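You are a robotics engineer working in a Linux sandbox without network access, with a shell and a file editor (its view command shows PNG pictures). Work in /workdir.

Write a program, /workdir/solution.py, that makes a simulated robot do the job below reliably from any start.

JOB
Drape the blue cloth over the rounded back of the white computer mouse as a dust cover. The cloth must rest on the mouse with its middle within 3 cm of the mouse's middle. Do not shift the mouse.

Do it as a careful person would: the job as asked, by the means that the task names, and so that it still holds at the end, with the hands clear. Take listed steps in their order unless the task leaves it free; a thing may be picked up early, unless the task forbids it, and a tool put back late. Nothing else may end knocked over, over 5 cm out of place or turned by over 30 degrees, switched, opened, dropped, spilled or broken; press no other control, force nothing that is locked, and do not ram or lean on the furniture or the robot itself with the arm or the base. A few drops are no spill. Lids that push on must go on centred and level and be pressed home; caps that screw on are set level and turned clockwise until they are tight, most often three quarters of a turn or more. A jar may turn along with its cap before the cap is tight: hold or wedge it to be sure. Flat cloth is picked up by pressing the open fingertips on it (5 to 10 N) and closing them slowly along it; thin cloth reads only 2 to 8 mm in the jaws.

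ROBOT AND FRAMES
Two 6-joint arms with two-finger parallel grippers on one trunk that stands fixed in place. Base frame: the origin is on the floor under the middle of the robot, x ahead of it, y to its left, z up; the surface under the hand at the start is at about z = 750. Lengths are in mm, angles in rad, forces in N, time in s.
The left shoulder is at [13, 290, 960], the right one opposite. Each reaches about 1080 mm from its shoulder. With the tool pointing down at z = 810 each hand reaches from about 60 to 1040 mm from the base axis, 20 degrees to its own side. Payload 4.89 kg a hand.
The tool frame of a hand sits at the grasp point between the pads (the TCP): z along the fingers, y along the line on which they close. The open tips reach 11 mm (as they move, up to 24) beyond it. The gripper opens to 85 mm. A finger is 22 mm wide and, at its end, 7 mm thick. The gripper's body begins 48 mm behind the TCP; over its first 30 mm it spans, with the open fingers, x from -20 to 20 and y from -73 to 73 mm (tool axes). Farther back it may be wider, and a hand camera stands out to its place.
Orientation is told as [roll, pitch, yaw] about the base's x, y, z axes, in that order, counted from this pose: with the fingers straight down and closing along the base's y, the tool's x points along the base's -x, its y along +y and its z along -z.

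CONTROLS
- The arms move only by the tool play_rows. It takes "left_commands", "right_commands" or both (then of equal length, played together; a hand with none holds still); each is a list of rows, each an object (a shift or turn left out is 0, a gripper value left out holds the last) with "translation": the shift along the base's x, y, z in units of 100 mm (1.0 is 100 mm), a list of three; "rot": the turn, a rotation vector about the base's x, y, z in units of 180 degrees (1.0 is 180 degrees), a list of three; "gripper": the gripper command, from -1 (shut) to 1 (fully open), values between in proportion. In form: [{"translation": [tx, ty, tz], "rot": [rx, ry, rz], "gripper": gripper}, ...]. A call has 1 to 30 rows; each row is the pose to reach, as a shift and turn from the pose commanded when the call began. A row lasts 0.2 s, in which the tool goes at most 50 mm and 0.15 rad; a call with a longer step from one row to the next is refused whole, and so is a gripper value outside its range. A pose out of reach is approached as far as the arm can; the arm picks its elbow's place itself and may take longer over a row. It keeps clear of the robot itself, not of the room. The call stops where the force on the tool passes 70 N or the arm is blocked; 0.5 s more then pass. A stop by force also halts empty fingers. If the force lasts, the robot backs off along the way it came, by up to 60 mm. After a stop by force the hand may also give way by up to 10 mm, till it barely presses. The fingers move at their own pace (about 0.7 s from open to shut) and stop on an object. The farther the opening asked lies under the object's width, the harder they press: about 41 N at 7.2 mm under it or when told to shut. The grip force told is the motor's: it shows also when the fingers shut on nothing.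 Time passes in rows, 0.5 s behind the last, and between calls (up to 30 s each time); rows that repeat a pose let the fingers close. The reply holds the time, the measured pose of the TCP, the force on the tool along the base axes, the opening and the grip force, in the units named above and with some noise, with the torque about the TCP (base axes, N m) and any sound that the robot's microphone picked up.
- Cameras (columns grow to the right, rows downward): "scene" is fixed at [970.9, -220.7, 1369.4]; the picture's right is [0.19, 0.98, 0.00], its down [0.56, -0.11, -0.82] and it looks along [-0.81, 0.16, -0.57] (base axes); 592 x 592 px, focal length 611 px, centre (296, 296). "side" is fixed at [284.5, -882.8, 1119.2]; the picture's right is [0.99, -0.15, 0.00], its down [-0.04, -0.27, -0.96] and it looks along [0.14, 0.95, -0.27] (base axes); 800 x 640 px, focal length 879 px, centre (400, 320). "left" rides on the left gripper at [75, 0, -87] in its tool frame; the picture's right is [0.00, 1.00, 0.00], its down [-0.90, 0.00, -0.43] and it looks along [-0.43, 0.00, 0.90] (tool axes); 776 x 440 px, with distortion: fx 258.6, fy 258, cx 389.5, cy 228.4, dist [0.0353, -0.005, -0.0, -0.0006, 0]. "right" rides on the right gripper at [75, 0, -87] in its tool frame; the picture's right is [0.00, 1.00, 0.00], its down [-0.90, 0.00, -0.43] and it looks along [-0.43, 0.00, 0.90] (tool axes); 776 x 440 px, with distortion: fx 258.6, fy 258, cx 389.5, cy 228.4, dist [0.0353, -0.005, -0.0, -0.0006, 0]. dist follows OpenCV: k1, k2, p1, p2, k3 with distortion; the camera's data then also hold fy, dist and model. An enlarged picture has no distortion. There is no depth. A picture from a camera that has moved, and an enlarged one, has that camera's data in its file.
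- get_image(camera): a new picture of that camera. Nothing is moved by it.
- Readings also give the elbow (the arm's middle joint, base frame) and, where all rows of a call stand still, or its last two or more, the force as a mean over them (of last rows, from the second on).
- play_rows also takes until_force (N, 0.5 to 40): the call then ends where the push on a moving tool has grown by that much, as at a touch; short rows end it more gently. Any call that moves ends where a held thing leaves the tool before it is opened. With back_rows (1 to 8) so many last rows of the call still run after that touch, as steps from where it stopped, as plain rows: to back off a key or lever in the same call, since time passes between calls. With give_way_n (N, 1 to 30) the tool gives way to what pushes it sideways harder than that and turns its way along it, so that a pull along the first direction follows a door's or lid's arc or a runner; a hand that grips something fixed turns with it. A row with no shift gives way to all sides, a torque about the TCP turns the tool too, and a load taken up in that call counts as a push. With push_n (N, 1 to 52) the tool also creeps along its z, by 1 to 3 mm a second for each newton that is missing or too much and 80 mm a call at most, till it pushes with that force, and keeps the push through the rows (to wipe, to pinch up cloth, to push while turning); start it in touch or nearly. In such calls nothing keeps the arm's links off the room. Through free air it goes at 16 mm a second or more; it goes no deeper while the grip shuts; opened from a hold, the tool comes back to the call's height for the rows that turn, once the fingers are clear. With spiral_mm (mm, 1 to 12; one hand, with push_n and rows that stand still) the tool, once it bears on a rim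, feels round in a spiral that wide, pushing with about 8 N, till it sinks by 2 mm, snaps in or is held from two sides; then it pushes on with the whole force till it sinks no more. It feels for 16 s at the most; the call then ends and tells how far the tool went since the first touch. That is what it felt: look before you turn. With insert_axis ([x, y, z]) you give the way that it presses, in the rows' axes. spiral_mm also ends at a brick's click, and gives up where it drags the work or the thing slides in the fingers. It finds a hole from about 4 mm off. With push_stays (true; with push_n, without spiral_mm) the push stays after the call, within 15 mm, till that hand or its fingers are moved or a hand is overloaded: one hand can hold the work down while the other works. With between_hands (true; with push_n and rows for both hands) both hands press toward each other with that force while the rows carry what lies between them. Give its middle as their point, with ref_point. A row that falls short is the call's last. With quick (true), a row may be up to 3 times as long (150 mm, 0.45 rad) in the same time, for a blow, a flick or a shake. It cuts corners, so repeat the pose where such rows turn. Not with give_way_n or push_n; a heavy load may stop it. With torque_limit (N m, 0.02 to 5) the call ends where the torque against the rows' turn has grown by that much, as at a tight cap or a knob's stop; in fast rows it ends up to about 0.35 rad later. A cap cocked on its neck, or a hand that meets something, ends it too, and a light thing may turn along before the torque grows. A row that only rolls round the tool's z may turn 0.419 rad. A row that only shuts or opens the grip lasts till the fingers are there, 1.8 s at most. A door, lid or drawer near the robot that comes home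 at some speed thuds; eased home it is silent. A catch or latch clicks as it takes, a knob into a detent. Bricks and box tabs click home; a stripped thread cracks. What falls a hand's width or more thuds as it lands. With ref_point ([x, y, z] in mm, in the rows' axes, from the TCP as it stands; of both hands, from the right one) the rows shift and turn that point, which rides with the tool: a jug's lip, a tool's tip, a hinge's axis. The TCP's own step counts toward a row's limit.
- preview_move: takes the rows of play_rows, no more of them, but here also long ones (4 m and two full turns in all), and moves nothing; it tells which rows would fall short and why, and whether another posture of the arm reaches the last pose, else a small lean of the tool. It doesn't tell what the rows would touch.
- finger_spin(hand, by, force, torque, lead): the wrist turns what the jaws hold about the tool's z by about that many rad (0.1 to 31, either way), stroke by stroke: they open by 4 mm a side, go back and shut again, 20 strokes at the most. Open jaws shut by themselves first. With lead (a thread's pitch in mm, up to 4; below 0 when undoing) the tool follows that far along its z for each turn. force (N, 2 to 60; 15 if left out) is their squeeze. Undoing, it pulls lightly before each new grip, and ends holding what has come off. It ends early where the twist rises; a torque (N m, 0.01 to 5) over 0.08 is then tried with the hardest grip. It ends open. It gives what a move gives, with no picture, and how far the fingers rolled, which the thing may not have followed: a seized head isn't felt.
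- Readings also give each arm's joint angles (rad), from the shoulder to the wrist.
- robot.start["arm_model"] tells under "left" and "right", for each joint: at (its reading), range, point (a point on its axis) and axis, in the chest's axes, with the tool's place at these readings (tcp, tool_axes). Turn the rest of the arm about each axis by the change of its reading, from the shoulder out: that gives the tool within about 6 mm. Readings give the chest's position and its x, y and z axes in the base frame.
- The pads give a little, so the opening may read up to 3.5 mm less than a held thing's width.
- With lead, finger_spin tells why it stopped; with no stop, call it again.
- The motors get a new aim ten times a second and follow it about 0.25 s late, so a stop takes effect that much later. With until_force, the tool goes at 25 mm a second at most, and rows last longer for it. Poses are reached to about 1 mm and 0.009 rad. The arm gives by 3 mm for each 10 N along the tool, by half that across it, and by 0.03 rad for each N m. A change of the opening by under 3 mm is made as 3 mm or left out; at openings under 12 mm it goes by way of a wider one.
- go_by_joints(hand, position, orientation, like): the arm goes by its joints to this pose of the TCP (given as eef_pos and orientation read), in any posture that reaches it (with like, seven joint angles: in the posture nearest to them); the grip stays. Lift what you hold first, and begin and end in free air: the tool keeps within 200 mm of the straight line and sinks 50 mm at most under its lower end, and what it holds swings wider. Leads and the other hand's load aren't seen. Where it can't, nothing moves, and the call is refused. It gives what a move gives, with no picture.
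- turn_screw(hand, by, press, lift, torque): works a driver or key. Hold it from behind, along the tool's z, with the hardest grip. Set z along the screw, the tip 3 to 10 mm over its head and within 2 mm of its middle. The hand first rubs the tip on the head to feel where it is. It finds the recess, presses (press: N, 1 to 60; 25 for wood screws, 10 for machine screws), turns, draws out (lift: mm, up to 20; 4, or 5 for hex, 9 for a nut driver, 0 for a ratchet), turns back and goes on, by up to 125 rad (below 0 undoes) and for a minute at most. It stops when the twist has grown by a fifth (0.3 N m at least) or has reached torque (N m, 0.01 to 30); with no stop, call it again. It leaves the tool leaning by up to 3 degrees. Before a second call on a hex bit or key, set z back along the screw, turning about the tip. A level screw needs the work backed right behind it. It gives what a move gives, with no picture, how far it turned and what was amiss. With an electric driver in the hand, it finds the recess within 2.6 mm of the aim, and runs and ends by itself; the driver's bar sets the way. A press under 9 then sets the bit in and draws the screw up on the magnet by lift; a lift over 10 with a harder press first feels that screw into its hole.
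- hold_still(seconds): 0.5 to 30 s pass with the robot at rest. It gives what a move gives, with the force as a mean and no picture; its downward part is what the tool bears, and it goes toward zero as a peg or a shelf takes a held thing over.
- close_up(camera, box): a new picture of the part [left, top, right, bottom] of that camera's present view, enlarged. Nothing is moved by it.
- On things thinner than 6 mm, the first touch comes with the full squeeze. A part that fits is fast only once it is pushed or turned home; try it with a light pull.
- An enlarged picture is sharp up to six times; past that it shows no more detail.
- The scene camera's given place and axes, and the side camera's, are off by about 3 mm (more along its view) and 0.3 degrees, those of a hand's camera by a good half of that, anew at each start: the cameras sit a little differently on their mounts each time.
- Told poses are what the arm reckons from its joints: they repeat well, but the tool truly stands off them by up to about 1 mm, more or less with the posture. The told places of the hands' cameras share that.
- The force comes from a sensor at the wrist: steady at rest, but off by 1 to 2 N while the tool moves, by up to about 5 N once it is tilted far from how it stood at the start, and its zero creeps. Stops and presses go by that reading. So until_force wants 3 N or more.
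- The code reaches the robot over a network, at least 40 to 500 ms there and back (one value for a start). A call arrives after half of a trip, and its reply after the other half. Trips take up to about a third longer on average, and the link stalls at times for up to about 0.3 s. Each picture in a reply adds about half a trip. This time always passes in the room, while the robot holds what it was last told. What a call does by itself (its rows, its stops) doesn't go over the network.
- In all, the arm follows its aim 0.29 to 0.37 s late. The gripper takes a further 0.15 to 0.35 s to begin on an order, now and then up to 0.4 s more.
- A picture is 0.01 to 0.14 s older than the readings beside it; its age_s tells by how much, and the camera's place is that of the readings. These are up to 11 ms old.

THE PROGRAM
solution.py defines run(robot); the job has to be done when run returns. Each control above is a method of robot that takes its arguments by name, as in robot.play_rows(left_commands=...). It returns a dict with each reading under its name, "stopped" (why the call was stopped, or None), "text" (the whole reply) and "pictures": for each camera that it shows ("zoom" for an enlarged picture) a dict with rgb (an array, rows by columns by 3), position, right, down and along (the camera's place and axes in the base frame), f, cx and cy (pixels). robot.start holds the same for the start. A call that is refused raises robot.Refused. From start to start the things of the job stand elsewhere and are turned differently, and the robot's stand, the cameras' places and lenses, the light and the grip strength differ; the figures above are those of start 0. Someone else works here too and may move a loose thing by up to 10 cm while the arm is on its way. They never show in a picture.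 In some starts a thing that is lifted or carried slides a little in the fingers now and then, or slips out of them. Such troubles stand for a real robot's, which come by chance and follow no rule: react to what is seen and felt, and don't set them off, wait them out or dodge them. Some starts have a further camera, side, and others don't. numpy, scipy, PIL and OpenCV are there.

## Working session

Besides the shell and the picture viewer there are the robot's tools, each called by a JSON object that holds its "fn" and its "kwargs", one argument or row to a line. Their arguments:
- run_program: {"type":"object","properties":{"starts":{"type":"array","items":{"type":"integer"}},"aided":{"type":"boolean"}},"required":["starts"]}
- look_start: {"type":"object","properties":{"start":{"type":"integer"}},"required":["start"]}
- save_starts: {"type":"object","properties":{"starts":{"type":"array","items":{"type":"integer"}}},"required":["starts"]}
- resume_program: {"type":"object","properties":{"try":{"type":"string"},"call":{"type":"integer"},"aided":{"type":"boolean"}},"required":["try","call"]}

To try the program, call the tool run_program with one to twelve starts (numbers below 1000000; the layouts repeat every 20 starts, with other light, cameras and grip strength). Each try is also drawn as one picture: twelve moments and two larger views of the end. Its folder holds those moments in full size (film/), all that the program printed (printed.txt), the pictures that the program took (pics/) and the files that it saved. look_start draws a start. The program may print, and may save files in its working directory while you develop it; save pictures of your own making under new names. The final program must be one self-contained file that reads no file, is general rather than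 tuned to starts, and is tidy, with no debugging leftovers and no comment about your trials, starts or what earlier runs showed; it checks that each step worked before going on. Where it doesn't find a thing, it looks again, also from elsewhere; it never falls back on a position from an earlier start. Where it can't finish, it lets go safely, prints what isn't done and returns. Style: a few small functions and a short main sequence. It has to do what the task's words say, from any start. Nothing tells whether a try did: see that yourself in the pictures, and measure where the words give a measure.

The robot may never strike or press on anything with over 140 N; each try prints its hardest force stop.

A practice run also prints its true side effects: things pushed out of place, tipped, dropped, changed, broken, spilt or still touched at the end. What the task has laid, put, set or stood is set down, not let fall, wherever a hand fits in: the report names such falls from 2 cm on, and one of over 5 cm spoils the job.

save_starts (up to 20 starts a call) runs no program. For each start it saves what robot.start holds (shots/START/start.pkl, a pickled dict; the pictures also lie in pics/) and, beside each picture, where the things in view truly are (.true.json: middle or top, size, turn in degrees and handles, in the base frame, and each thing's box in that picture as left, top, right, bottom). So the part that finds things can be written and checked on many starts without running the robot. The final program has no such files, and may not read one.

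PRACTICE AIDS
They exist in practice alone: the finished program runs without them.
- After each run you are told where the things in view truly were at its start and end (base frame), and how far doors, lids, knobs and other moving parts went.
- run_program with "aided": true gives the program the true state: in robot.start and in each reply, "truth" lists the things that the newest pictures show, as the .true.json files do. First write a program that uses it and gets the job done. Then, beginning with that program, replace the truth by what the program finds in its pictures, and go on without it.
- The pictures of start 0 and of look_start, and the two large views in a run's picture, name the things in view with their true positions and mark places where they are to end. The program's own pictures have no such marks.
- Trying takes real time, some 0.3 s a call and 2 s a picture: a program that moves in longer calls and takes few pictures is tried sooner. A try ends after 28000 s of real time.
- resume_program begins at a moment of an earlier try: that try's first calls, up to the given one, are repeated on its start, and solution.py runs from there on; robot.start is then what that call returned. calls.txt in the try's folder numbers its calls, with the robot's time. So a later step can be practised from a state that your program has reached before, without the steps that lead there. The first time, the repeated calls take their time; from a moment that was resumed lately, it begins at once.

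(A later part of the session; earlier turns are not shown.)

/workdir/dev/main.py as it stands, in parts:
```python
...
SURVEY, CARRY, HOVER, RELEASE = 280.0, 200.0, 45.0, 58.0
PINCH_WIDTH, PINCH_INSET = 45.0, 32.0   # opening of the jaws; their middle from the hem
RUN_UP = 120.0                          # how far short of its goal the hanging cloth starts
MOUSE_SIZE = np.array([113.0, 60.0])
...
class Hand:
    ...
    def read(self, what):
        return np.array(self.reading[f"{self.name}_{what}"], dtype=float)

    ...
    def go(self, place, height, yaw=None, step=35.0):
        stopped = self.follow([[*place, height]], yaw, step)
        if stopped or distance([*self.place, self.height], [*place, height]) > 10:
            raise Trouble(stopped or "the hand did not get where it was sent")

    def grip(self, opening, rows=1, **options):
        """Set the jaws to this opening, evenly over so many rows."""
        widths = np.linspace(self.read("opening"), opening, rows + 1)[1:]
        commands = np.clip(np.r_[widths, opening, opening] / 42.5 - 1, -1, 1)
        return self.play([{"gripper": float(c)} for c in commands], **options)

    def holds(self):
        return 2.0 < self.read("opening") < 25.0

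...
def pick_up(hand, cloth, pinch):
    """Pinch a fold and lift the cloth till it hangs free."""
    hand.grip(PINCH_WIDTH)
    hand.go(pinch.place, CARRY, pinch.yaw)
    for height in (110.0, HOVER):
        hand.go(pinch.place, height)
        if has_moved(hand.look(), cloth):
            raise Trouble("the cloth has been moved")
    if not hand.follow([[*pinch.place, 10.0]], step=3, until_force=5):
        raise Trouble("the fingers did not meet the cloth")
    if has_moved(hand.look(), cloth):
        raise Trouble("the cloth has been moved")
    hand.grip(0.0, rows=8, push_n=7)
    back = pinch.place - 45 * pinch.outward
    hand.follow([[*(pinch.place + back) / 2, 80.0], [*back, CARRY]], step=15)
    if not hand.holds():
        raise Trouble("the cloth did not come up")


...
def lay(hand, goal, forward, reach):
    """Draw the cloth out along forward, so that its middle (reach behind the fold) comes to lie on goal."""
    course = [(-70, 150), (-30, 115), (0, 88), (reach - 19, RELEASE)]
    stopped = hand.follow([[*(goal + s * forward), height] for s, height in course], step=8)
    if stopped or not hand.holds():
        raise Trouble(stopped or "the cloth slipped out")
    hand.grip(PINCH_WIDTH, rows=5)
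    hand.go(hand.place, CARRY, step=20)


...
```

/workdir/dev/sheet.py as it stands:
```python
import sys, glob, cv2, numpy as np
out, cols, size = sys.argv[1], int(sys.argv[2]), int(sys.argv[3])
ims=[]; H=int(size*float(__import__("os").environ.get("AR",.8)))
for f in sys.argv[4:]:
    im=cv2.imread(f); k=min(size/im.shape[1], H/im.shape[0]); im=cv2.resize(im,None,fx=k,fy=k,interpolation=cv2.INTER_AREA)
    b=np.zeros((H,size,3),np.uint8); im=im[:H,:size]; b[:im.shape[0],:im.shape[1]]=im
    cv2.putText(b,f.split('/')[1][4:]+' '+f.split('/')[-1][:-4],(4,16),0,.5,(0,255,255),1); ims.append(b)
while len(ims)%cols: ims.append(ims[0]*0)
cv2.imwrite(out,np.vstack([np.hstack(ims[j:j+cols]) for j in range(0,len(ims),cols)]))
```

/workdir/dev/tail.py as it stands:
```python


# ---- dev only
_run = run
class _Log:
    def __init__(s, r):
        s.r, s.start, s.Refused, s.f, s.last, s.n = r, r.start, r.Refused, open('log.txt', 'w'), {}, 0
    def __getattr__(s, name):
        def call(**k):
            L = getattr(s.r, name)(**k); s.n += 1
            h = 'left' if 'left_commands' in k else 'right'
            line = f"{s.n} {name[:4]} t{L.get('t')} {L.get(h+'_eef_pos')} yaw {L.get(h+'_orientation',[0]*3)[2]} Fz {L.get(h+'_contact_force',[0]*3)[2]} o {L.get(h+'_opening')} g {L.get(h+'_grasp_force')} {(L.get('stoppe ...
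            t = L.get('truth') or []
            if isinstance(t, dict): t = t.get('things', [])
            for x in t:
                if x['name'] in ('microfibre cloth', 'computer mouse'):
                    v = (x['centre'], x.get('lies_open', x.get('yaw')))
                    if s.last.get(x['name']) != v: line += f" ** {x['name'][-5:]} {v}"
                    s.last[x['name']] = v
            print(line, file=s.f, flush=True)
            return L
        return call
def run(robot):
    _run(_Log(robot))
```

{"fn": "run_program", "kwargs": {
  "starts": [3],
  "aided": true
}}

```text
start 3: the program ran to its end; ended at 83 s after 45 calls; force stops 0; side effects: none; picture: runs/007_start3/film.png
truly, at the start (base frame, mm): microfibre cloth middle [404.0, -212.0, 753.0], its own corners [[316.0, -150.0, 757.0], [342.0, -295.0, 753.0], [487.0, -272.0, 756.0], [461.0, -127.0, 753.0]], 100% lying open; computer mouse middle [350.0, 40.0, 762.0], turned -90.0 degrees; fisheye lens middle [651.0, -42.0, 835.0], turned -90.0 degrees; focus ring middle [651.0, -42.0, 824.0], turned to 60.0 degrees (shut 0.0, open 120.0); camera antenna middle [638.0, -50.0, 817.0], turned to 1.3 degrees (shut 0.0, open 90.0); door camera middle [651.0, -42.0, 792.0], turned -152.0 degrees; right arrow key middle [614.0, 176.0, 759.0], slid to -0.0 (shut 0.0, open 2.0); rear cover middle [651.0, -42.0, 768.0], turned -152.0 degrees; right shift key middle [626.0, 195.0, 759.0], slid to -0.0 (shut 0.0, open 2.0); down arrow key middle [602.0, 191.0, 759.0], slid to -0.0 (shut 0.0, open 2.0); enter key middle [645.0, 199.0, 759.0], slid to -0.0 (shut 0.0, open 2.0); up arrow key middle [610.0, 195.0, 759.0], slid to -0.0 (shut 0.0, open 2.0); backslash key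 middle [665.0, 200.0, 759.0], slid to -0.0 (shut 0.0, open 2.0); plastic grass middle [785.0, 255.0, 830.0], turned -73.0 degrees; left arrow key middle [598.0, 210.0, 759.0], slid to -0.0 (shut 0.0, open 2.0); backspace key middle [681.0, 213.0, 759.0], slid to -0.0 (shut 0.0, open 2.0)
truly, at the end (base frame, mm): microfibre cloth middle [342.0, 42.0, 770.0], its own corners [[286.0, 109.0, 755.0], [297.0, -36.0, 753.0], [328.0, -16.0, 760.0], [357.0, 120.0, 754.0]], 63% lying open; computer mouse middle [350.0, 40.0, 762.0], turned -90.0 degrees; left mouse button middle [362.0, 11.0, 763.0], turned to -0.0 degrees (shut 0.0, open 2.0); right mouse button middle [338.0, 10.0, 763.0], turned to -0.0 degrees (shut 0.0, open 2.0); left control key middle [504.0, 408.0, 759.0], slid to -0.0 (shut 0.0, open 2.0); function key middle [512.0, 391.0, 759.0], slid to -0.0 (shut 0.0, open 2.0); left shift key middle [526.0, 406.0, 759.0], slid to -0.0 (shut 0.0, open 2.0); caps lock key middle [541.0, 418.0, 759.0], slid to -0.0 (shut 0.0, open 2.0); carton lid middle [515.0, 600.0, 761.0], turned -96.0 degrees; menu key middle [520.0, 374.0, 759.0], slid to -0.0 (shut 0.0, open 2.0); tab key middle [557.0, 428.0, 759.0], slid to -0.0 (shut 0.0, open 2.0); backtick key middle [572.0, 441.0, 759.0], slid to -0.0 (shut 0.0, open 2.0); letter z key middle [539.0, 378.0, 759.0], slid to -0.0 (shut 0.0, open 2.0); letter a key middle [552.0, 394.0, 759.0], slid to -0.0 (shut 0.0, open 2.0); letter q key middle [567.0, 407.0, 759.0], slid to -0.0 (shut 0.0, open 2.0); left alt key middle [529.0, 354.0, 759.0], slid to -0.0 (shut 0.0, open 2.0)
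truly, parts that move: focus ring turns from 0 (shut) to 120 (open) degrees: 60 at the start, 60 to 60 on the way, 60 at the end; camera antenna turns from 0 (shut) to 90 (open) degrees: 1.3 at the start, 1.3 to 1.3 on the way, 1.3 at the end; right arrow key slides from 0 (shut) to 2 (open) mm: -0 at the start, -0 to -0 on the way, -0 at the end; right shift key slides from 0 (shut) to 2 (open) mm: -0 at the start, -0 to -0 on the way, -0 at the end; down arrow key slides from 0 (shut) to 2 (open) mm: -0 at the start, -0 to -0 on the way, -0 at the end; enter key slides from 0 (shut) to 2 (open) mm: -0 at the start, -0 to -0 on the way, -0 at the end; up arrow key slides from 0 (shut) to 2 (open) mm: -0 at the start, -0 to -0 on the way, -0 at the end; backslash key slides from 0 (shut) to 2 (open) mm: -0 at the start, -0 to -0 on the way, -0 at the end
cloth [ 403. -214.] 20988.0 [150. 148.] mouse [351.  36.] [114.  58.]
trouble: the mouse is not where it was
cloth [469.  43.] 13428.0 [152.  98.] mouse [351.  36.] [114.  58.]
cloth [338.  40.] 13376.0 [154.  96.] mouse [350.  39.] [112.  60.]
done
```

```bash
cd /workdir; cat runs/007_start3/log.txt;  AR=.57 python3 dev/sheet.py dev/s.png 4 450 $(ls runs/007_start3/pics/*right.png | grep -v 000_)
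```

```text
1 play t1.2 [641.2, 78.8, 1030.1] yaw 0.0 Fz -0.4 o 85.2 g 0.1  ** cloth ([404.0, -212.0, 753.0], 1.0) ** mouse ([350.0, 40.0, 762.0], -90.0)
2 play t4.8 [420.0, 479.7, 1030.2] yaw 0.0 Fz 0.1 o 85.2 g 0.0 
3 play t6.0 [565.2, -368.0, 1030.2] yaw 0.0 Fz -0.5 o 85.2 g 0.1 
4 play t9.2 [404.7, 0.2, 1029.4] yaw 0.0 Fz 0.1 o 85.2 g 0.1 
5 get_ tNone None yaw 0 Fz 0 o None g None 
6 play t10.8 [375.3, 38.5, 1030.5] yaw 0.0 Fz -0.1 o 85.2 g 0.2 
7 get_ tNone None yaw 0 Fz 0 o None g None 
8 play t13.4 [426.4, -208.6, 1029.8] yaw 0.0 Fz -0.2 o 85.2 g 0.0 
9 get_ tNone None yaw 0 Fz 0 o None g None 
10 play t16.0 [426.5, -208.5, 1029.8] yaw 0.0 Fz -0.5 o 45.2 g 0.1 
11 play t19.8 [363.2, -219.9, 950.0] yaw 1.721 Fz -0.1 o 45.2 g 0.0 
12 play t21.2 [363.1, -220.1, 860.3] yaw 1.721 Fz -0.2 o 45.2 g 0.0 
13 get_ tNone None yaw 0 Fz 0 o None g None 
14 play t22.6 [362.7, -220.1, 794.6] yaw 1.721 Fz -0.4 o 45.2 g 0.0 
15 get_ tNone None yaw 0 Fz 0 o None g None 
16 play t25.4 [362.8, -220.2, 775.5] yaw 1.721 Fz 2.6 o 45.2 g 0.0 stopped in row 9 (right hand): the force on the tool changed by as much as was asked; the commanded pose now l
17 get_ tNone None yaw 0 Fz 0 o None g None 
18 play t30.0 [363.6, -220.4, 778.0] yaw 1.721 Fz 6.6 o 6.0 g 23.8  ** cloth ([392.0, -214.0, 757.0], 0.82)
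19 play t33.2 [406.8, -213.7, 947.4] yaw 1.72 Fz 0.0 o 4.8 g 40.6  ** cloth ([403.0, -213.0, 891.0], 0.24)
20 play t36.2 [470.8, 36.3, 950.4] yaw 1.578 Fz 0.0 o 4.4 g 40.8  ** cloth ([468.0, 38.0, 894.0], 0.27)
21 get_ tNone None yaw 0 Fz 0 o None g None  ** cloth ([468.0, 37.0, 894.0], 0.26)
22 play t38.5 [470.9, 36.3, 950.4] yaw 1.578 Fz 0.2 o 44.4 g 0.0  ** cloth ([476.0, 46.0, 757.0], 0.67)
23 play t39.9 [470.8, 36.2, 1030.1] yaw 1.578 Fz 0.0 o 44.4 g 0.0 
24 play t43.5 [428.5, -213.9, 1029.7] yaw -0.005 Fz 0.4 o 44.4 g 0.0 
25 get_ tNone None yaw 0 Fz 0 o None g None 
26 play t46.4 [495.0, 40.6, 1030.5] yaw 0.0 Fz -0.2 o 44.4 g 0.1 
27 get_ tNone None yaw 0 Fz 0 o None g None 
28 play t48.0 [494.9, 40.5, 1030.3] yaw 0.004 Fz 0.0 o 44.4 g 0.0 
29 play t51.7 [482.4, 43.2, 949.7] yaw 1.566 Fz 0.5 o 44.4 g 0.1 
30 play t53.1 [482.2, 43.9, 860.4] yaw 1.566 Fz 0.4 o 44.4 g 0.1 
31 get_ tNone None yaw 0 Fz 0 o None g None 
32 play t54.5 [481.9, 43.4, 794.9] yaw 1.565 Fz -0.3 o 44.4 g 0.1 
33 get_ tNone None yaw 0 Fz 0 o None g None 
34 play t57.2 [481.6, 43.5, 777.9] yaw 1.566 Fz 2.3 o 44.4 g 0.1 stopped in row 9 (right hand): the force on the tool changed by as much as was asked; the commanded pose now l ** cloth ([477.0, 46.0, 756.0], 0.67)
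35 get_ tNone None yaw 0 Fz 0 o None g None 
36 play t61.6 [483.1, 43.6, 779.5] yaw 1.571 Fz 6.6 o 8.8 g 32.5  ** cloth ([481.0, 46.0, 760.0], 0.49)
37 play t64.8 [435.2, 43.2, 946.9] yaw 1.571 Fz -0.5 o 8.4 g 30.5  ** cloth ([436.0, 45.0, 917.0], 0.3)
38 play t67.4 [231.5, 35.6, 949.7] yaw 1.571 Fz -0.3 o 8.4 g 30.1  ** cloth ([232.0, 38.0, 920.0], 0.31)
39 get_ tNone None yaw 0 Fz 0 o None g None 
40 play t73.4 [344.5, 40.3, 816.2] yaw 1.571 Fz -0.2 o 8.4 g 30.2  ** cloth ([344.0, 42.0, 787.0], 0.37)
41 play t74.4 [343.5, 39.7, 808.1] yaw 1.571 Fz 0.5 o 8.4 g 30.5  ** cloth ([344.0, 42.0, 781.0], 0.42)
42 play t77.0 [343.5, 39.7, 808.1] yaw 1.571 Fz -0.1 o 45.2 g 0.1  ** cloth ([342.0, 42.0, 770.0], 0.63)
43 play t79.4 [343.0, 39.5, 949.7] yaw 1.571 Fz -0.3 o 45.2 g 0.0 
44 play t83.0 [374.6, 40.1, 1030.0] yaw -0.002 Fz -0.3 o 45.2 g 0.1 
45 get_ tNone None yaw 0 Fz 0 o None g None 
```

View /workdir/dev/s.png

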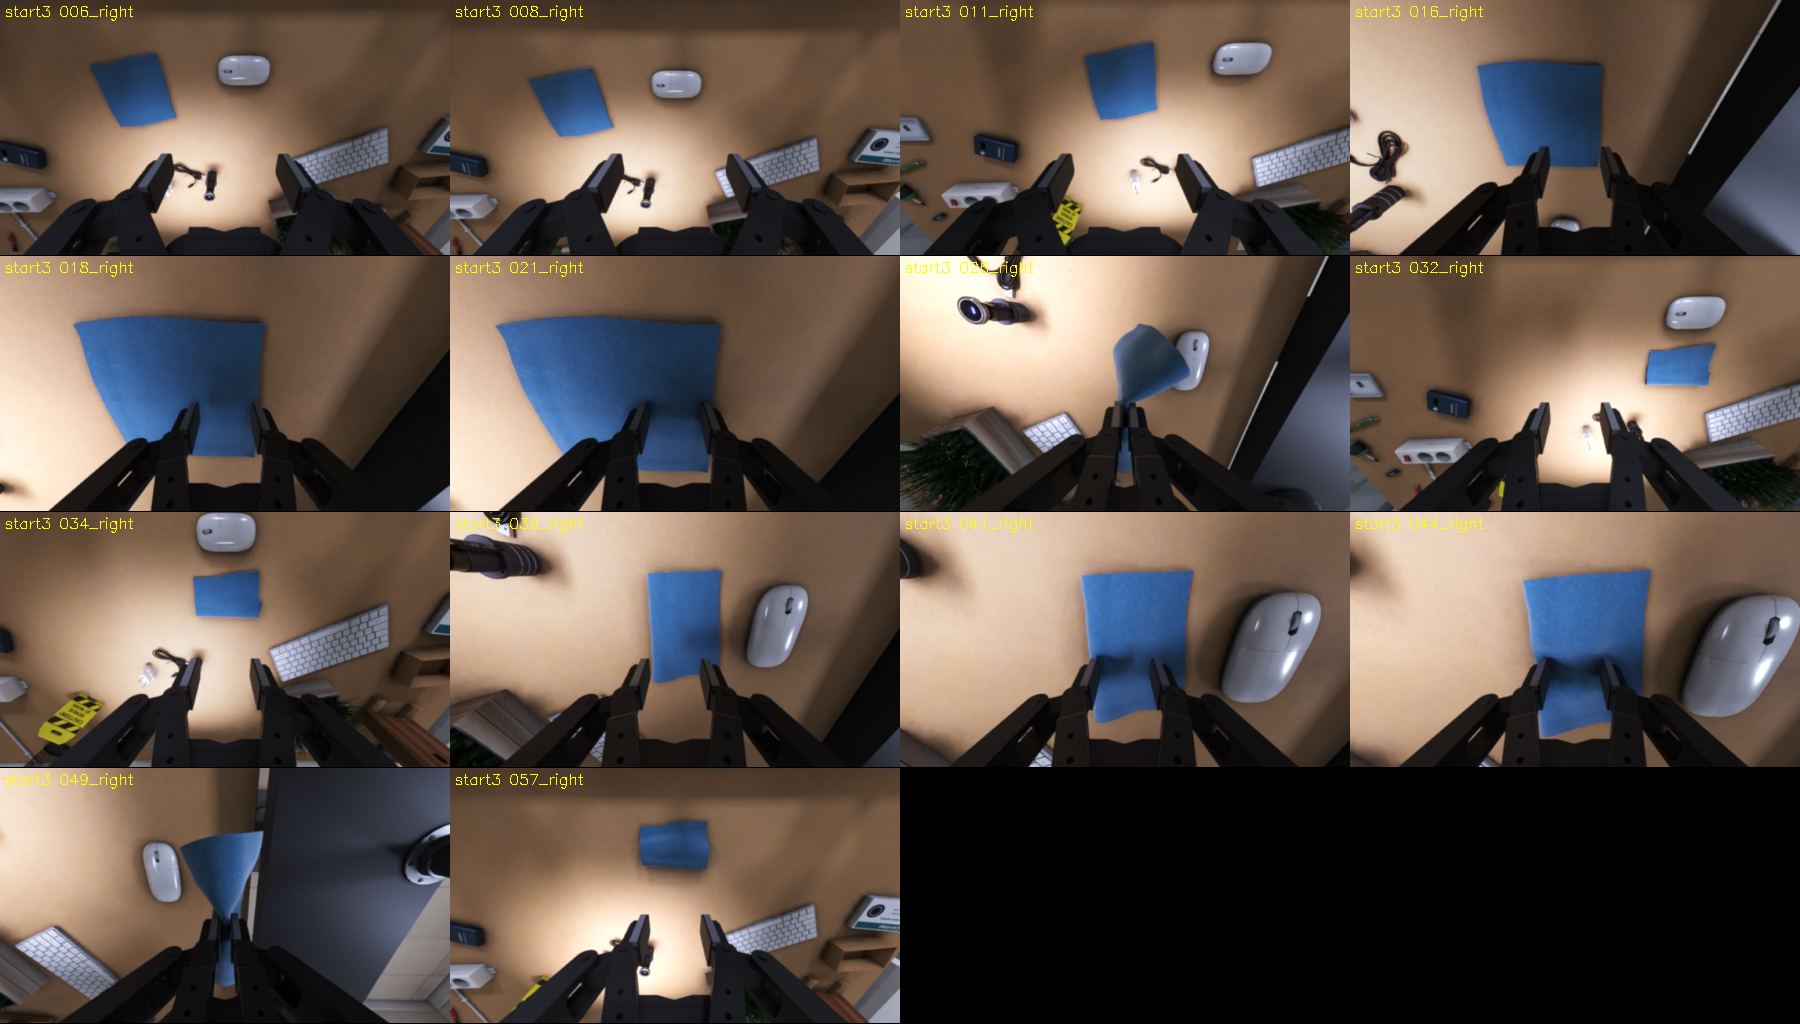

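```bash
cd /workdir; python3 - <<'E'
s=open('dev/main.py').read()
s=s.replace("RUN_UP = 120.0 ","RUN_UP = 180.0 ")
s=s.replace('''            hand.grip(PINCH_WIDTH)
            hand.go(hand.place, SURVEY)
''','''            if hand.holds():
                hand.go(cloth.middle - 90 * pinch.outward, CARRY, pinch.yaw, step=25)
                lay(hand, cloth.middle, pinch.outward, 42)
            hand.go(hand.place, SURVEY)
            hand.grip(PINCH_WIDTH)
''')
s=s.replace("course = [(-70, 150)","course = [(-90, 180), (-70, 150)")
s=s.replace("for s, height in course], step=8)","for s, height in course], step=10)")
open('dev/main.py','w').write(s)
E
cat dev/main.py dev/tail.py > solution.py; python3 -c "import solution"
cat > dev/ev.py <<'E'
import sys, glob, re
for d in sorted(glob.glob(f'runs/{sys.argv[1]}_start*'), key=lambda d:int(d.split('start')[1])):
    L=open(d+'/log.txt').read().splitlines()
    print('==',d, len(L))
    for i,l in enumerate(L):
        if ('mouse' in l and i) or ('stopped' in l and 'changed by' not in l) or (len(sys.argv)>2 and 'cloth' in l): print('  ',l[:260])
E
```

```text
(no output)
```

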